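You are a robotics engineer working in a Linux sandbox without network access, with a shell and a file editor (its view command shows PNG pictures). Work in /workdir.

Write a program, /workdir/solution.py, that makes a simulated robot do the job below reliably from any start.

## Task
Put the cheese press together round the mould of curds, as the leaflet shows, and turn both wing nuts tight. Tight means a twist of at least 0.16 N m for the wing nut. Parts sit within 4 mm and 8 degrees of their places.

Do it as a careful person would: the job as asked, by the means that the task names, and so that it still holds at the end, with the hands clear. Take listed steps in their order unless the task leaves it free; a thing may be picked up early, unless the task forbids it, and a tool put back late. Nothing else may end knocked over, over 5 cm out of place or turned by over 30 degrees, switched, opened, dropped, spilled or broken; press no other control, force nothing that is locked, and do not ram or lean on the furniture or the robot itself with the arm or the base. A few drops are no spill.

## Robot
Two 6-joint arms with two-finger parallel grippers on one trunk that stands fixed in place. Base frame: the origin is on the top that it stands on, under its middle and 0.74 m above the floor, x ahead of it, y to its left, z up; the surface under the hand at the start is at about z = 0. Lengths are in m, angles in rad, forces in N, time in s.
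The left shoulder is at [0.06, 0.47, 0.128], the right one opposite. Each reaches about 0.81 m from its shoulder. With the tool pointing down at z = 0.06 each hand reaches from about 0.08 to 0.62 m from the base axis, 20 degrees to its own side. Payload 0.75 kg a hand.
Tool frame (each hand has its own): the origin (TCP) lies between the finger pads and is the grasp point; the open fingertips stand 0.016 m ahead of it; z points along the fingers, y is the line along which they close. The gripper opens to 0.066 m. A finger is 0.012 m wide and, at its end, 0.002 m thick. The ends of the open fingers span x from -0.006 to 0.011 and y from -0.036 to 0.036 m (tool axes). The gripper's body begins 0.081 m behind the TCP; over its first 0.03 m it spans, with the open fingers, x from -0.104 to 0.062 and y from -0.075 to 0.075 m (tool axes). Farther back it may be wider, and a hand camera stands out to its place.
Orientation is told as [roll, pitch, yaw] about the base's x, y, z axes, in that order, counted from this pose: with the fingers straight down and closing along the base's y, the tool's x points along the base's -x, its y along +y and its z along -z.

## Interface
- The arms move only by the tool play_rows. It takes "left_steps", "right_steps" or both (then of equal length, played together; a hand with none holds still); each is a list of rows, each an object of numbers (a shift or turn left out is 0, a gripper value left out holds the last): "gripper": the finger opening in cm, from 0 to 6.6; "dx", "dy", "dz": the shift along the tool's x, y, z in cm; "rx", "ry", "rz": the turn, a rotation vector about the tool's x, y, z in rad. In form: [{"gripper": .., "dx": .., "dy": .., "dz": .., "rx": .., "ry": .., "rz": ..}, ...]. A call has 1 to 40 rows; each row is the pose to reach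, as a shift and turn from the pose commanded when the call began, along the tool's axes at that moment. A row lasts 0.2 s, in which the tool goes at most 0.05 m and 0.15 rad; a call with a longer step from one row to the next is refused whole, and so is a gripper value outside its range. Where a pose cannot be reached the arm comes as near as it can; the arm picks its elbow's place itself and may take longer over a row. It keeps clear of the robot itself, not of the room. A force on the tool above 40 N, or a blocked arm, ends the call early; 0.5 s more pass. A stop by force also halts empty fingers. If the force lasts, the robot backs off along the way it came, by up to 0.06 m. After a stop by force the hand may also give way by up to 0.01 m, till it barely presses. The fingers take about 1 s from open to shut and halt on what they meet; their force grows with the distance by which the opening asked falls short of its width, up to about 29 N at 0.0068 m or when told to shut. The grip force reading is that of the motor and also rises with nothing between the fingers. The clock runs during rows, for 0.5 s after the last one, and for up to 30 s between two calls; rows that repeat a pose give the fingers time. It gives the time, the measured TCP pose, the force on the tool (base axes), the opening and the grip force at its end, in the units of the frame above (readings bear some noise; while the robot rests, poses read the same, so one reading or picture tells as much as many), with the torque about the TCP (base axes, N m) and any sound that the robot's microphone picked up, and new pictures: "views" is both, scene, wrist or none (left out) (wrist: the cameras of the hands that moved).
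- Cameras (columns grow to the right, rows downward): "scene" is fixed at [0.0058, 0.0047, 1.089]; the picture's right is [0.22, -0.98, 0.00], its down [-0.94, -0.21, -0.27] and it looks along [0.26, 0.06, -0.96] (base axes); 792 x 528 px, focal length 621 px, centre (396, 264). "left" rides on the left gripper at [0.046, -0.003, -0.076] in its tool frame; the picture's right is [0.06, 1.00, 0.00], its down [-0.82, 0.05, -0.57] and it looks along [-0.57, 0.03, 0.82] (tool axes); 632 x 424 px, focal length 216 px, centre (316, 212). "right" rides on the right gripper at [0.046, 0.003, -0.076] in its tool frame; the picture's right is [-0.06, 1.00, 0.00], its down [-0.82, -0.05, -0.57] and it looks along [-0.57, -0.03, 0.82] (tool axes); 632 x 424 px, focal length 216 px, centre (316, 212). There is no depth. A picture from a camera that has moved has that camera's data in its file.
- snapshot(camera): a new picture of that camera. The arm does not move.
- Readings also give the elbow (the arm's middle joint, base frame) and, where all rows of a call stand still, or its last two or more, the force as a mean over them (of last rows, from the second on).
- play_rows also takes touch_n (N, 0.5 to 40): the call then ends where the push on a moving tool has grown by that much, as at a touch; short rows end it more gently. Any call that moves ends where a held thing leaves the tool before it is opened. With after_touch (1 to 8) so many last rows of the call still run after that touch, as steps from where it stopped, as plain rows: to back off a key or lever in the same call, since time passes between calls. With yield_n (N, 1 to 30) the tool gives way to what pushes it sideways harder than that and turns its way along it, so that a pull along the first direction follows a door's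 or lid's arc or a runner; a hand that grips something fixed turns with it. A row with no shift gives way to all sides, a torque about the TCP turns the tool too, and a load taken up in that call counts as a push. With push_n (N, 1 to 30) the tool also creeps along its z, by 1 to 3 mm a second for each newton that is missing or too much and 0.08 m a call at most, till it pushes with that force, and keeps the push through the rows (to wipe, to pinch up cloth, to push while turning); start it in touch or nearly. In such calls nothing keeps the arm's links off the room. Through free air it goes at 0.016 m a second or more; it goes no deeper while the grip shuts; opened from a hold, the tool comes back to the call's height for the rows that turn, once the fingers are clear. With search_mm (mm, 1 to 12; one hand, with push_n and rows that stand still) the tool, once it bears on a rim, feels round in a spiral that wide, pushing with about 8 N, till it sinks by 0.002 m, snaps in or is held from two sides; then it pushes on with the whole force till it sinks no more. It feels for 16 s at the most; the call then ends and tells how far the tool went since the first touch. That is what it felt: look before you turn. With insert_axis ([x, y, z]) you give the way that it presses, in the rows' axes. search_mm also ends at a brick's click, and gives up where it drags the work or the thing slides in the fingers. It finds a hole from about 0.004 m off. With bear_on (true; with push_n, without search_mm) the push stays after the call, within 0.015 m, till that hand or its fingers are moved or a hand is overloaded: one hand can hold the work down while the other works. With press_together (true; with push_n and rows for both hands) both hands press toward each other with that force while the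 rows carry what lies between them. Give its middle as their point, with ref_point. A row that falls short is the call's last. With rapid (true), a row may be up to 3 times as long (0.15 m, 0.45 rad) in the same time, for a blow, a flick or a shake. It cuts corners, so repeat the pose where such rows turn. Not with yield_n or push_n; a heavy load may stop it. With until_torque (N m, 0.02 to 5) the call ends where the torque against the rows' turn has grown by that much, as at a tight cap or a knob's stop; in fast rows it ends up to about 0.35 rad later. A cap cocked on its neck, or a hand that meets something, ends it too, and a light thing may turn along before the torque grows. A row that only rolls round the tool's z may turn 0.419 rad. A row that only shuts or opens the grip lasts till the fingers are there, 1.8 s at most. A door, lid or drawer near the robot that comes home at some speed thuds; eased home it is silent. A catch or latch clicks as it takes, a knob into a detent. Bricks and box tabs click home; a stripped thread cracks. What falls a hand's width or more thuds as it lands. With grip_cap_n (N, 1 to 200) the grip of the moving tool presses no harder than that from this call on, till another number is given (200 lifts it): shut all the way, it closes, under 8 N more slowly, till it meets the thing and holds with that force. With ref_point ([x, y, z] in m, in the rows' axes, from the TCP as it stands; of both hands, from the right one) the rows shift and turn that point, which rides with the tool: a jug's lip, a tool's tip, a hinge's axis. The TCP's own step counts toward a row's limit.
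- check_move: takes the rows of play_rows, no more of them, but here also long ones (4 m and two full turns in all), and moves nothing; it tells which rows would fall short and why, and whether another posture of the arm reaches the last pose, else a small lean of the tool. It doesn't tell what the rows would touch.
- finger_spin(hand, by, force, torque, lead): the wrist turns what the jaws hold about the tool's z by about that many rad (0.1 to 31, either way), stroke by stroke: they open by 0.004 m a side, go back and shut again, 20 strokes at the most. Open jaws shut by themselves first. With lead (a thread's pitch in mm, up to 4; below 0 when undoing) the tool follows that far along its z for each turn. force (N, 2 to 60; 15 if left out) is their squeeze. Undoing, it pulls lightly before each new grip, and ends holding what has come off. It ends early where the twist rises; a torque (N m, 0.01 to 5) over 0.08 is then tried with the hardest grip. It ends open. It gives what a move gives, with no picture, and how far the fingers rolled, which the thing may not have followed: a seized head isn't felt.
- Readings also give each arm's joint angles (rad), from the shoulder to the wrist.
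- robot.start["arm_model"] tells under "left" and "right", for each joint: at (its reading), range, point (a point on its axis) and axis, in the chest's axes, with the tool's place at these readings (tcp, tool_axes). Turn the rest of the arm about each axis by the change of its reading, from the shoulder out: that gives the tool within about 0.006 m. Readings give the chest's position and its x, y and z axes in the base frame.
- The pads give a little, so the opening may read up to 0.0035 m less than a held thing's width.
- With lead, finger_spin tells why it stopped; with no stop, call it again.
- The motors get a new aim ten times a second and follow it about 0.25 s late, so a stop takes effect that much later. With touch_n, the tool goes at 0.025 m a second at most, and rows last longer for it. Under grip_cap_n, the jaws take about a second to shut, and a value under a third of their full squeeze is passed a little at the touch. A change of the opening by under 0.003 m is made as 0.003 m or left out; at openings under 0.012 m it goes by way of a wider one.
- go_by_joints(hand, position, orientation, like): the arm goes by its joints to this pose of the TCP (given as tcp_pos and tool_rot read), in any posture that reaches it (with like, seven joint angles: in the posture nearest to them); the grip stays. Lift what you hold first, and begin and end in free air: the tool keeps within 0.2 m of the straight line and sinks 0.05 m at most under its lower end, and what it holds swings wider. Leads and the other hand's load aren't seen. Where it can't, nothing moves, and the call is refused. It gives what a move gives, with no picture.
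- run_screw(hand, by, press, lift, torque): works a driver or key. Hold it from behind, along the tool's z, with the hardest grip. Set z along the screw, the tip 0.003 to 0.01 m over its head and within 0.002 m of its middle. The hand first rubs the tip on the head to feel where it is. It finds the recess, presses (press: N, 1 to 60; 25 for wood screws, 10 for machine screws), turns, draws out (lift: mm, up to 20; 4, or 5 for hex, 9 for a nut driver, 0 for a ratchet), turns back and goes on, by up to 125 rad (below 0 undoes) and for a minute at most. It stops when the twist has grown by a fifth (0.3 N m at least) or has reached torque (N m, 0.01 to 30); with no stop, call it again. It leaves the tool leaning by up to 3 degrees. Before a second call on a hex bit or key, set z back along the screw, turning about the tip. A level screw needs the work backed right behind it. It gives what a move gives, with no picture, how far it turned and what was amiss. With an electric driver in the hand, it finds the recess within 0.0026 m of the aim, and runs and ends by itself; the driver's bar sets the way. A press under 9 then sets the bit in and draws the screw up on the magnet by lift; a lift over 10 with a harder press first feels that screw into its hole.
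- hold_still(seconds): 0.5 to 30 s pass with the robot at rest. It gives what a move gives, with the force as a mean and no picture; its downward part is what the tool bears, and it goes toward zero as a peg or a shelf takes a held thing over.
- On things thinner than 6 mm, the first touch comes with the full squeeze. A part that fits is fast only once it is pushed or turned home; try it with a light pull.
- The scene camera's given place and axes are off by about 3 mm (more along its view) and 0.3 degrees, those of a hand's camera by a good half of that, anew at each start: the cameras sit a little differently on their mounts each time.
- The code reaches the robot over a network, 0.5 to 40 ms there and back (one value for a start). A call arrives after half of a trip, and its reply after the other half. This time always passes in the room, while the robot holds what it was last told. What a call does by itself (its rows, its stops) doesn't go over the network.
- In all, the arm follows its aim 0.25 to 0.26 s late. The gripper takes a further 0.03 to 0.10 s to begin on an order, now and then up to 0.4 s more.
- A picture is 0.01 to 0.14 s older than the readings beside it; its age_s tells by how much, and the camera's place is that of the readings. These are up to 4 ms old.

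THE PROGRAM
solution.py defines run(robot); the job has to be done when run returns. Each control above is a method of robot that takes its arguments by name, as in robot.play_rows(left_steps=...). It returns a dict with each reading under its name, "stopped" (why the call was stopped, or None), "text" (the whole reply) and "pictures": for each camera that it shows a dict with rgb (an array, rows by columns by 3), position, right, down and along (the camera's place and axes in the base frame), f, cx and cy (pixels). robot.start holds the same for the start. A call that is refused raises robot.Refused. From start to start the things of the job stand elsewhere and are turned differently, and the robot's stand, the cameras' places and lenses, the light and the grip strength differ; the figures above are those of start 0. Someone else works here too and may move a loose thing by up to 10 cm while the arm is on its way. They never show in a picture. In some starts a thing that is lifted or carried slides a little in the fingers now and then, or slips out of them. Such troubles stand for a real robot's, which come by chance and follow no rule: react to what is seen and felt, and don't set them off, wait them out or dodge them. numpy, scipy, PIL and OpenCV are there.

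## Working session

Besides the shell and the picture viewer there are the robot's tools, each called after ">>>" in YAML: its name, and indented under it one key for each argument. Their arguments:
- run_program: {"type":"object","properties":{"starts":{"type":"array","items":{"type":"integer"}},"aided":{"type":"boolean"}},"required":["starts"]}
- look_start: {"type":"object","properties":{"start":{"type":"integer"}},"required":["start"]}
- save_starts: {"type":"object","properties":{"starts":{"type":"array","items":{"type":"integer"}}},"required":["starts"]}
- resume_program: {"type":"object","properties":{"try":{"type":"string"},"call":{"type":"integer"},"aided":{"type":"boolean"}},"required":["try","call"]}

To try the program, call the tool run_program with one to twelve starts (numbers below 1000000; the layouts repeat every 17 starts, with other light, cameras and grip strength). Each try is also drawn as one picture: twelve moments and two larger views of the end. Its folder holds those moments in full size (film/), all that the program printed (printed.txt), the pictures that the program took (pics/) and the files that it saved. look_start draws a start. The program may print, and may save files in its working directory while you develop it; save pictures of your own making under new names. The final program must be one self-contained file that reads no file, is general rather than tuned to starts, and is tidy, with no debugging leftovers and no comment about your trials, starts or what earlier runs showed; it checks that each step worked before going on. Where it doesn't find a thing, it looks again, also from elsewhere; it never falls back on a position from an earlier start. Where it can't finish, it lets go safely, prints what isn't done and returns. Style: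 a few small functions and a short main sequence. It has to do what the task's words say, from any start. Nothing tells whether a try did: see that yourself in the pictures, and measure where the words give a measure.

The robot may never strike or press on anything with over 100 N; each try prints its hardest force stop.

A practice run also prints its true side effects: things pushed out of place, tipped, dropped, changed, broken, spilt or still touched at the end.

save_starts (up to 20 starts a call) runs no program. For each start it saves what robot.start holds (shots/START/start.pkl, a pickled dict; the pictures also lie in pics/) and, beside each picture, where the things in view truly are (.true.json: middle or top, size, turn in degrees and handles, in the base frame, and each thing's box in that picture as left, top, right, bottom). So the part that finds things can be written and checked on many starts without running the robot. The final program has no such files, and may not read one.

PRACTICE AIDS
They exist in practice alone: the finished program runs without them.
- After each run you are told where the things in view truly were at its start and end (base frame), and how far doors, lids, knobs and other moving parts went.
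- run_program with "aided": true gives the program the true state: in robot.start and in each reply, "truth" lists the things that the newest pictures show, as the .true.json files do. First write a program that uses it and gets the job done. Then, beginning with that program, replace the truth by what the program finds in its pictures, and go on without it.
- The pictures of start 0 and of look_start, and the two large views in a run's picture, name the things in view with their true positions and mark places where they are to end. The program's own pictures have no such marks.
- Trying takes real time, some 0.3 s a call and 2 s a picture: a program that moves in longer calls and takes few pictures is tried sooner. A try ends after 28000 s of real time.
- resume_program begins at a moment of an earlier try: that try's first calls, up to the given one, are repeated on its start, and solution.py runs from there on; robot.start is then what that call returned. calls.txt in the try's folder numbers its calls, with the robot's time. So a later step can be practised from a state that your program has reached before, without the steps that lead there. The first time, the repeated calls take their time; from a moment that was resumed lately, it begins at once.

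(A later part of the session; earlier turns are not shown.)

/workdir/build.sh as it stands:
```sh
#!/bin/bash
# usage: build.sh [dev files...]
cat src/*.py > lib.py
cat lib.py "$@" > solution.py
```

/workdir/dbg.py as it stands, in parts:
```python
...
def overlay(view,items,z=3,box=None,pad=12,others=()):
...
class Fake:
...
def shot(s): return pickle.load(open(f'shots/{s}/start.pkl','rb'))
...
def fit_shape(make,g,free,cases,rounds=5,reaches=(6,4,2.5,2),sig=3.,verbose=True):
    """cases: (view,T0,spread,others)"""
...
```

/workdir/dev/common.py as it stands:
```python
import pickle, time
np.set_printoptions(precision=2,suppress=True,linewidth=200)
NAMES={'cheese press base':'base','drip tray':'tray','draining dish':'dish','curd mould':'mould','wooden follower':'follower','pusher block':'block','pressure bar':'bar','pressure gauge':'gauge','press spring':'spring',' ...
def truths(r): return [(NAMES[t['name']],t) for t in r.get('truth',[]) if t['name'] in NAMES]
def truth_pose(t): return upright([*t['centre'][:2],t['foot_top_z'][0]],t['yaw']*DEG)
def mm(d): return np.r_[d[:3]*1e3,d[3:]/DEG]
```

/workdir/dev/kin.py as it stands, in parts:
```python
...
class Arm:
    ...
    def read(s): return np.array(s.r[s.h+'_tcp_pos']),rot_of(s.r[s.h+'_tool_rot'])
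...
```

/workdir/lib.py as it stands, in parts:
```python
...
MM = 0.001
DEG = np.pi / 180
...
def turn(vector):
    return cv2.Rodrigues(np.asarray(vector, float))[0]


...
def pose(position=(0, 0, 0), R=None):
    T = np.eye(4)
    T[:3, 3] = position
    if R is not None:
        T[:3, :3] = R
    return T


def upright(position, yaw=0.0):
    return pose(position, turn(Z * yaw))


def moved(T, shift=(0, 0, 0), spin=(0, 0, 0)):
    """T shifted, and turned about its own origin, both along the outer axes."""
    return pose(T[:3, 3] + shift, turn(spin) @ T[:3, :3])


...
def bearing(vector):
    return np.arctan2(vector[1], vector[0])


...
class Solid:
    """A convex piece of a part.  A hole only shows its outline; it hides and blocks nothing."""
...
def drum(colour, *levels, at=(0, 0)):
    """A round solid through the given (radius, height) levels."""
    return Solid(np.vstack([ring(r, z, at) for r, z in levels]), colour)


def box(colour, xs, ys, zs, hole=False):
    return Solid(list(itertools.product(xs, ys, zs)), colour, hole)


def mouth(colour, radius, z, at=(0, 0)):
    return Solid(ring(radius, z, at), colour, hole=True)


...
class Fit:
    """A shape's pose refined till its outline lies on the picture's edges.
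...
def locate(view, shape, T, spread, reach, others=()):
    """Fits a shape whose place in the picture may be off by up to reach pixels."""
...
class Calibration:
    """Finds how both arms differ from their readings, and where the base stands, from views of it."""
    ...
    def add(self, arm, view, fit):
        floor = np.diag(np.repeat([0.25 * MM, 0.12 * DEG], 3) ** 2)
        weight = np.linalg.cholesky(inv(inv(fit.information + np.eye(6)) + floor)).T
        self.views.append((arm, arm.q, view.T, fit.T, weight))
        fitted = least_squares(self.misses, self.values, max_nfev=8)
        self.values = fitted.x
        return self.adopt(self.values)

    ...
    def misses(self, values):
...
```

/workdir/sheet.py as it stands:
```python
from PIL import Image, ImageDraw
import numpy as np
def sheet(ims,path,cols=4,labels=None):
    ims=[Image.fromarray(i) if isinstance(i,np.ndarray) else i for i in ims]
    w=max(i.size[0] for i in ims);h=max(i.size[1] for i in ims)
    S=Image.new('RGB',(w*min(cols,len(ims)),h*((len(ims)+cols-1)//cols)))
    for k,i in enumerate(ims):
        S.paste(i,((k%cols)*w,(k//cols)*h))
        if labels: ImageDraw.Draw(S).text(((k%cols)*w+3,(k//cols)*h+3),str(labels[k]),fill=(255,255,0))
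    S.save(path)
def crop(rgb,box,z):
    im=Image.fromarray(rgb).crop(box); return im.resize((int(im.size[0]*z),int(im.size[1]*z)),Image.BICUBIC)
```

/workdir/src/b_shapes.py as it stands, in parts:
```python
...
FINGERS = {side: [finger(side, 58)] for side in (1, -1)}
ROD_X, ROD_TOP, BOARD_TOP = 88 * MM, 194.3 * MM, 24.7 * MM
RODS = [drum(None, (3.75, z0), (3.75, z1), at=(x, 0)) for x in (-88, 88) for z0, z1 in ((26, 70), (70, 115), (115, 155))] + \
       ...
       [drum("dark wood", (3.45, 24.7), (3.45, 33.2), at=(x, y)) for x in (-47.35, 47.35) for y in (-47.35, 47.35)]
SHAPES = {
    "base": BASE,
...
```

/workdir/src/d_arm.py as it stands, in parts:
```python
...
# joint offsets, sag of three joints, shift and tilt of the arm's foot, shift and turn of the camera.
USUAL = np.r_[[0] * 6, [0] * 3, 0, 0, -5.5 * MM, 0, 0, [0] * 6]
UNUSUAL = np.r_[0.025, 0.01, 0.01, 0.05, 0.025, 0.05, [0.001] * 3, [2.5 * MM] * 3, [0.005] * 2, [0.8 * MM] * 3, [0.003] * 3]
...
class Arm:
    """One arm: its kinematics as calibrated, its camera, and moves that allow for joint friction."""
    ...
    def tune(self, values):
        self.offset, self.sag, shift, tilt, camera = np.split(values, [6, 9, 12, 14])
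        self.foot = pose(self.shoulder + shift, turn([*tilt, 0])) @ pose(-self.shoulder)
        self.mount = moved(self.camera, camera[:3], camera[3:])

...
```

View /workdir/v/a.png

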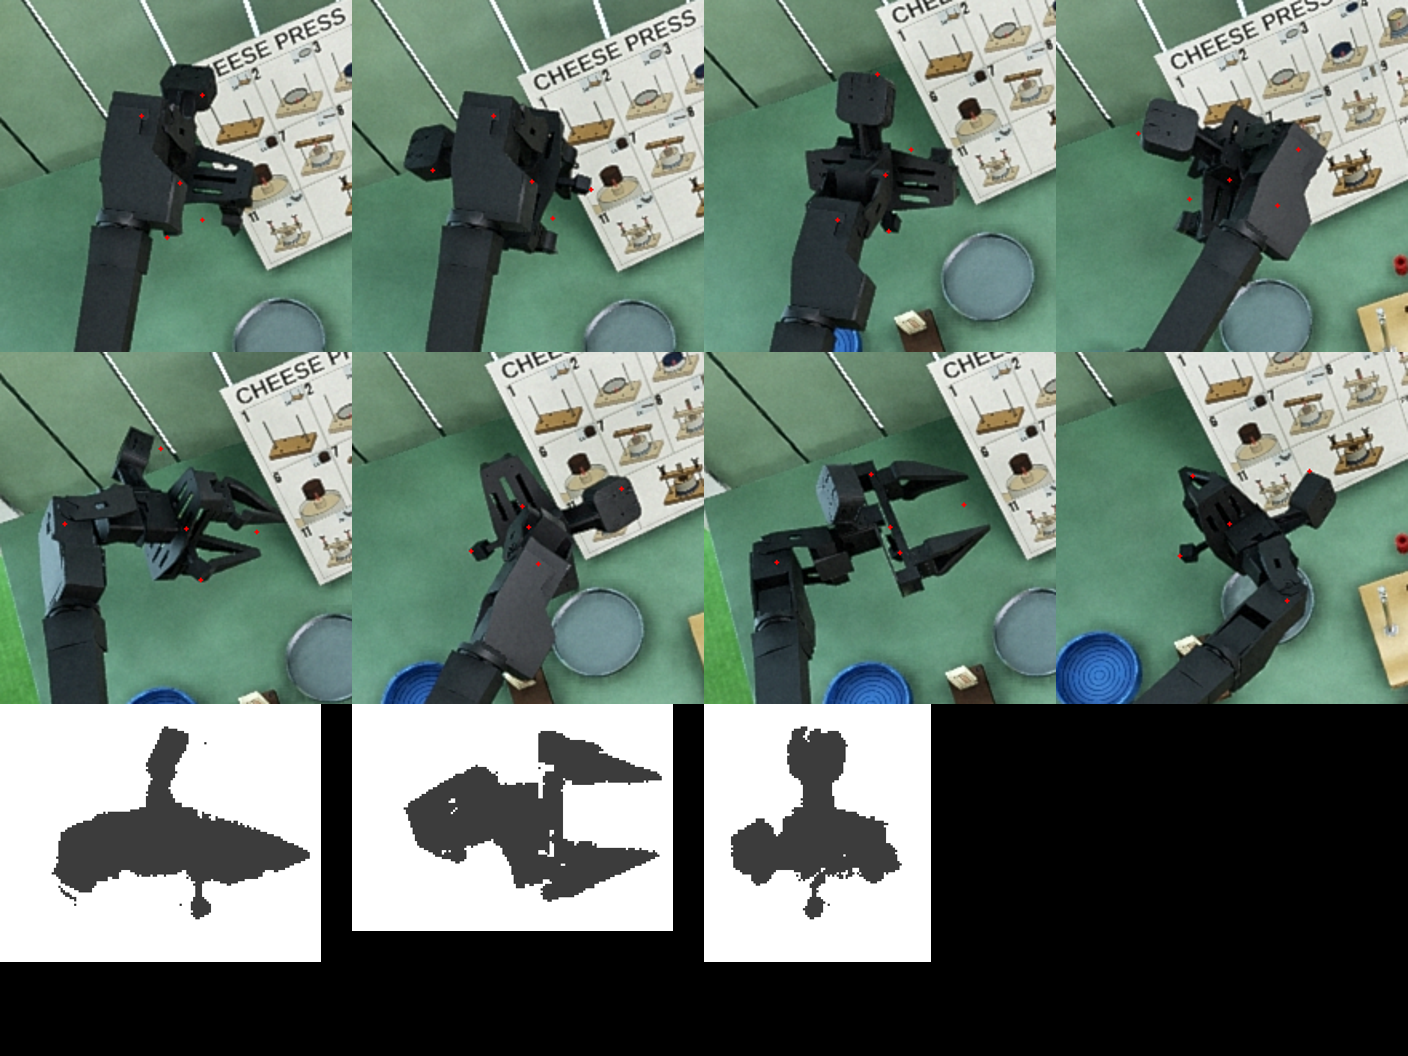

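```bash
cd /workdir && cat > an22.py <<'E'
from dbg import *
exec(open('dev/common.py').read())
L=pickle.load(open('runs/006_start13/log.pkl','rb'))
cal=[e for e in L if e['tag']=='cal'][0]; arms={s:Arm(Fake(shot(13)),s) for s in('left','right')}
def view(e):
    a=arms[e['h']]; a.camera=e['camera']; a.tune(USUAL+cal['tun'][e['h']=='right']); a.q=e['q']; a.gap=e['gap']; return a.view(e['pic'])
LIE=pose([0,0,.008],turn(X*np.pi/2))@pose([0,0,-.011])
def wing(s,g):
    c=[(7,g['z0']),(g['x1'],g['z0']),(g['x2'],g['z2']),(g['x3'],g['z3']),(g['x4'],g['z3']),(7,g['z5'])]
    return Solid([(s*x,y,z) for x,z in c for y in(-g['t'],g['t'])],'steel')
M={'tray':(lambda g:[drum('tin',(g['r0'],0),(g['r'],g['h'])),mouth('tin',g['ri'],g['h']),mouth('tin',g['rf'],g['f'])],dict(r0=63,r=63,h=13,ri=60,rf=59.5,f=2),['r0','ri','rf','f']),
'dish':(lambda g:[drum('blue',(g['r0'],0),(g['r'],g['h'])),mouth('blue',g['ri'],g['h']),mouth('blue',g['rf'],g['f'])],dict(r0=56.5,r=56.5,h=22,ri=53.5,rf=53,f=4),['r0','ri','rf','f']),
'mould':(lambda g:[drum('white',(g['r0'],0),(g['r'],g['h'])),mouth('white',g['ri'],g['h']),mouth('white',g['rf'],g['f'])],dict(r0=52,r=52,h=70,ri=49.5,rf=49,f=53),['r0','ri','rf','f']),
'follower':(lambda g:[drum('wood',(g['r'],0),(g['r'],g['h'])),drum('wood',(g['k'],g['h']),(g['k'],g['kh'])),mouth(None,g['k'],g['kh'])],dict(r=48,h=12,k=12,kh=30),['h','k','kh']),
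'block':(lambda g:[drum('dark wood',(g['r'],0),(g['r'],g['h']))],dict(r=24,h=34),['r','h']),
'gauge':(lambda g:[box('cream',(-g['a'],g['a']),(-g['b'],g['b']),(g['f'],g['h']))],dict(a=12,b=4,f=14,h=68),['a','b','f','h']),
'spring':(lambda g:[drum('red',(g['r'],0),(g['r'],g['h'])),mouth('red',g['ri'],g['h'])],dict(r=9.5,h=30,ri=4.8),['r','ri']),
'collar':(lambda g:[drum('brass',(g['r'],0),(g['r'],g['h'])),mouth('brass',g['ri'],g['h']-.7)],dict(r=12.5,h=8,ri=4.5),['r','ri']),
'nut':(lambda g:[drum('steel',(g['r'],0),(g['r'],g['h'])),wing(1,g),wing(-1,g)],dict(r=8,h=10,z0=1,x1=11,x2=20,z2=12,x3=19.5,z3=22,x4=14,z5=10,t=1.5),['r','h','z0','x1','x2','z2','x3','z3','x4','z5'])}
ims=[]
for n,(make,g,free) in M.items():
    cases=[]
    for e in L:
        if e['tag']!=n or (n=='nut' and e['h']=='left'): continue
        v=view(e); T=truth_pose(e['truth']); sp=[.004,.004,.001,.004,.004,1e-4 if n not in('gauge','nut') else .05]
        if n=='nut': sp[5]=.15; T=max((locate(v,make(g),T@upright([0,0,0],k*np.pi/2)@LIE,sp,16) for k in range(4)),key=lambda f:f.support).T; print('nut yaw',e['truth']['yaw'],bearing(T[:,0])/DEG)
        T0=T; T=locate(v,make(g),T,sp,14).T; T[2,3]=T0[2,3]; cases.append((v,T,sp,()))
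    print(n,end=' '); g,Ts=fit_shape(make,g,free,cases,reaches=(4,2.5,2))
    print('   xyz-truth',np.array([(T[:3,3]-truth_pose(e['truth'])[:3,3])*1e3 for T,e in zip(Ts,[e for e in L if e['tag']==n and not(n=='nut' and e['h']=='left')])]).round(1).tolist())
    for i in (0,len(cases)-2): ims.append(overlay(cases[i][0],[(make(g),Ts[i])],z=290))
sheet(ims,'v/a.png',cols=6)
E
python an22.py
```

```text
tray {'r0': 60.85, 'ri': 59.83, 'rf': 59.5, 'f': 2.0} sd [0.2  0.02 3.   3.  ] support [0.67 0.81]
   xyz-truth [[0.1, 0.2, -4.7], [0.9, -0.2, -5.3], [-0.1, 1.6, -5.1], [0.4, 0.2, -4.3], [0.2, -0.3, -4.6]]
dish {'r0': 56.15, 'ri': 52.36, 'rf': 53.0, 'f': 4.0} sd [0.03 0.02 3.   3.  ] support [0.65 0.95]
   xyz-truth [[0.3, 1.3, -6.0], [1.3, 1.3, -6.5], [-0.1, 2.6, -6.1], [0.1, 2.2, -4.7], [0.9, 1.4, -6.2]]
mould {'r0': 51.91, 'ri': 49.18, 'rf': 49.0, 'f': 53.0} sd [0.06 0.03 3.   3.  ] support [0.6  0.64]
   xyz-truth [[-0.6, -0.1, -3.5], [-0.5, -0.6, -3.7], [-1.8, -0.2, -3.9], [-1.9, -1.3, -3.7], [-1.0, 0.1, -3.4]]
follower {'h': 8.95, 'k': 12.97, 'kh': 26.15} sd [0.2  0.03 0.17] support [0.8  0.86]
   xyz-truth [[-1.3, -1.0, -1.8], [-1.1, -1.2, -2.1], [-1.8, -0.6, -2.0], [-2.4, -1.5, -1.1], [-1.5, -1.1, -1.6]]
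block {'r': 23.41, 'h': 30.97} sd [0.08 0.19] support [0.82 0.9 ]
   xyz-truth [[-1.3, -0.8, 0.7], [0.7, 0.1, -0.4], [-3.1, -1.3, -0.8], [-0.6, -2.9, -0.5], [-1.1, -0.7, 0.4]]
gauge {'a': 11.97, 'b': 4.14, 'f': 9.44, 'h': 64.89} sd [0.14 0.06 1.96 1.35] support [0.93 0.98]
   xyz-truth [[-1.6, 1.2, 0.9], [-0.8, -1.6, -0.1], [0.0, 4.1, 0.2], [-2.4, 1.7, 0.1], [-1.2, 0.7, -1.1]]
spring {'r': 9.11, 'ri': 4.71} sd [0.06 0.06] support [1. 1.]
   xyz-truth [[-2.1, -2.0, -0.3], [-2.4, -2.4, -0.3]]
collar {'r': 11.81, 'ri': 4.63} sd [0.04 0.05] support [0.44 0.8 ]
   xyz-truth [[-2.1, -0.4, -0.9], [-1.7, 0.3, -0.5], [-2.9, -0.5, 0.4], [-1.2, -2.1, -0.8], [-2.5, 0.8, -1.2], [-1.3, -0.6, 1.2], [-2.9, -0.5, -0.0]]
nut yaw 48.0 50.60174994474809
nut yaw 48.0 50.43782893601962
nut {'r': 6.67, 'h': 10.63, 'z0': 2.33, 'x1': 11.46, 'x2': 19.94, 'z2': 13.93, 'x3': 18.22, 'z3': 21.62, 'x4': 12.43, 'z5': 10.91} sd [0.19 0.13 0.14 0.18 0.16 0.26 0.18 0.16 0.16 0.33] support [0.94 0.97]
   xyz-truth [[-7.7, 6.8, 4.0], [-8.0, 6.5, 3.6]]
```

View /workdir/v/a.png

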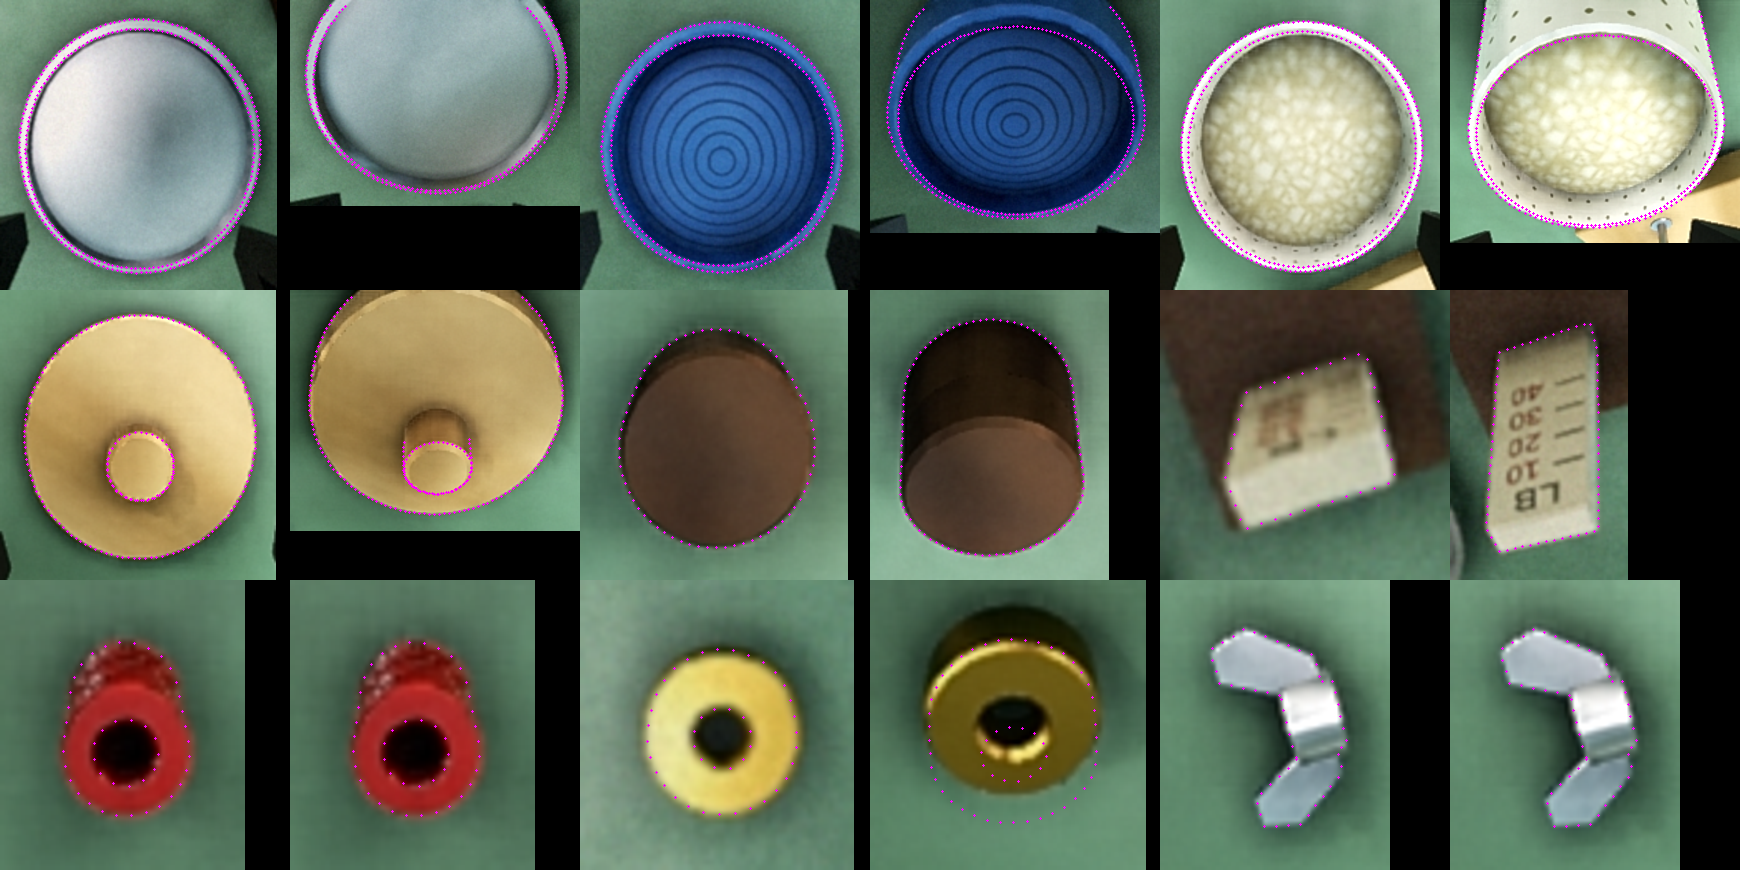

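```bash
cd /workdir && python - <<'E'
s=open('src/b_shapes.py').read()
i=s.index('ROD_X, ROD_TOP'); j=s.index('SHAPES = {')
s=s[:i]+'''ROD_X, ROD_TOP, BOARD_TOP = 88 * MM, 199.2 * MM, 29.6 * MM
RODS = [drum(None, (3.75, z0), (3.75, z1), at=(x, 0)) for x in (-88, 88) for z0, z1 in ((31, 75), (75, 120), (120, 160))] + \\
       [drum("steel", (3.7, 160), (3.7, 198.5), (3, 199.2), at=(x, 0)) for x in (-88, 88)]
BASE = [box("wood", (-111.5, 111.5), (-71.7, 71.7), (4.9, 29.6))] + RODS + \\
       [drum("steel", (8.5, 29.6), (8.5, 31), at=(x, 0)) for x in (-88, 88)] + \\
       [drum("dark wood", (3.45, 29.6), (3.45, 38.1), at=(x, y)) for x in (-47.35, 47.35) for y in (-47.35, 47.35)]
'''+s[j:]
open('src/b_shapes.py','w').write(s)
s=open('src/d_arm.py').read()
s=s.replace("USUAL = np.r_[[0] * 6, [0] * 3, 0, 0, -5.5 * MM, 0, 0, [0] * 6]","USUAL = np.zeros(20)")
open('src/d_arm.py','w').write(s)
s=open('an22.py').read()
s=s.replace("LIE=pose","""for e in L:
    if 'camera' in e: arms[e['h']].camera=e['camera']
C=Calibration(list(arms.values()),cal['B']); obs=[]
for e in L:
    if e['tag']=='base':
        v=view(e); f=Fit(v,BASE,moved(cal['B'],-Z*.0049),[.02]*3+[.1]*3); obs.append((e,v,f))
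for e,v,f in obs:
    arms[e['h']].q=e['q']
    if f.support>.6: B=C.add(arms[e['h']],v,f)
cal['tun']=np.split(C.values*C.spread,[3,23])[1:]; print(C.values,B[:3,3],(C.misses(C.values)[43:].reshape(-1,6)**2).sum(1))
LIE=pose""")
s=s.replace("T=locate(v,make(g),T,sp,14).T","T=locate(v,make(g),T,sp,9).T").replace("['r0','ri','rf','f']","['r0','ri']")
open('an22.py','w').write(s)
E
./build.sh; python an22.py
```

```text
[ 0.04  0.09 -0.02 -0.82  0.51 -0.02  1.47 -0.01  0.06  0.16  0.69  0.59 -0.05 -0.41  0.27 -0.49 -0.6   0.76 -0.51 -0.15  0.69  1.2   0.09  0.4   0.11  1.   -0.66 -0.39  1.03 -0.07  0.7   0.31  0.03
  0.36  0.39 -0.25 -1.12  0.69  0.2  -1.58  0.38  0.35  0.03] [0.23 0.04 0.  ] [ 8.17  4.34  4.35 16.2   1.88  4.5   5.78 83.01  3.14 13.17  2.26 10.37  7.68  2.25  7.03  2.12]
tray {'r0': 61.32, 'ri': 59.82} sd [0.19 0.02] support [0.63 0.81]
   xyz-truth [[-0.3, 1.1, 0.4], [0.7, 0.8, 0.0], [0.6, 0.5, -3.7], [-0.2, 1.0, 0.0], [-0.2, 0.7, 0.6]]
dish {'r0': 56.05, 'ri': 52.38} sd [0.03 0.02] support [0.72 0.95]
   xyz-truth [[-1.0, 1.2, -0.9], [0.1, 1.5, -1.2], [-1.5, 2.4, -1.0], [-1.4, 2.1, -0.3], [-0.4, 1.4, -1.1]]
mould {'r0': 51.97, 'ri': 49.18} sd [0.07 0.03] support [0.63 0.69]
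   xyz-truth [[-0.6, 0.4, 1.3], [-0.6, -0.2, 1.2], [-1.7, 0.2, 1.0], [-1.7, -0.5, 0.9], [-1.0, 0.5, 1.5]]
follower {'h': 10.1, 'k': 13.02, 'kh': 27.06} sd [0.2  0.03 0.18] support [0.81 0.86]
   xyz-truth [[-1.3, -0.7, 1.9], [-1.3, -0.7, 1.6], [-1.8, -0.4, 1.7], [-2.4, -1.0, 2.6], [-1.6, -0.8, 2.2]]
block {'r': 24.13, 'h': 31.99} sd [0.08 0.19] support [0.82 0.9 ]
   xyz-truth [[-1.7, 1.1, -0.3], [-1.5, 0.8, -0.0], [-1.2, 0.6, -0.4], [-1.5, 0.7, 0.4], [-1.4, 1.2, 0.5]]
gauge {'a': 12.05, 'b': 4.16, 'f': 13.33, 'h': 69.07} sd [0.14 0.06 1.95 1.34] support [0.93 0.98]
   xyz-truth [[-2.3, 1.7, 0.6], [-1.1, -0.4, 0.0], [-0.9, 3.8, 0.4], [-2.4, 2.1, 0.1], [-1.8, 1.1, -1.1]]
spring {'r': 9.45, 'ri': 4.86} sd [0.07 0.06] support [1. 1.]
   xyz-truth [[-1.4, -0.4, -0.5], [-1.6, -0.8, 0.3]]
collar {'r': 12.25, 'ri': 4.68} sd [0.04 0.04] support [0.81 0.93]
   xyz-truth [[-1.5, -1.3, -1.3], [-1.0, -0.7, -0.2], [-1.9, 0.1, 0.0], [-1.4, -0.2, 0.9], [-1.9, -0.0, 0.6], [-1.9, -0.2, 0.6], [-1.6, 0.1, 0.1]]
nut yaw 48.0 49.82307379666653
nut yaw 48.0 49.055785673404024
nut {'r': 7.43, 'h': 10.74, 'z0': 2.4, 'x1': 11.71, 'x2': 20.29, 'z2': 14.08, 'x3': 18.61, 'z3': 22.02, 'x4': 12.68, 'z5': 11.01} sd [0.32 0.14 0.15 0.18 0.19 0.28 0.19 0.16 0.16 0.3 ] support [0.97 0.97]
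   xyz-truth [[-7.3, 7.7, 5.0], [-7.5, 7.5, 5.8]]
```

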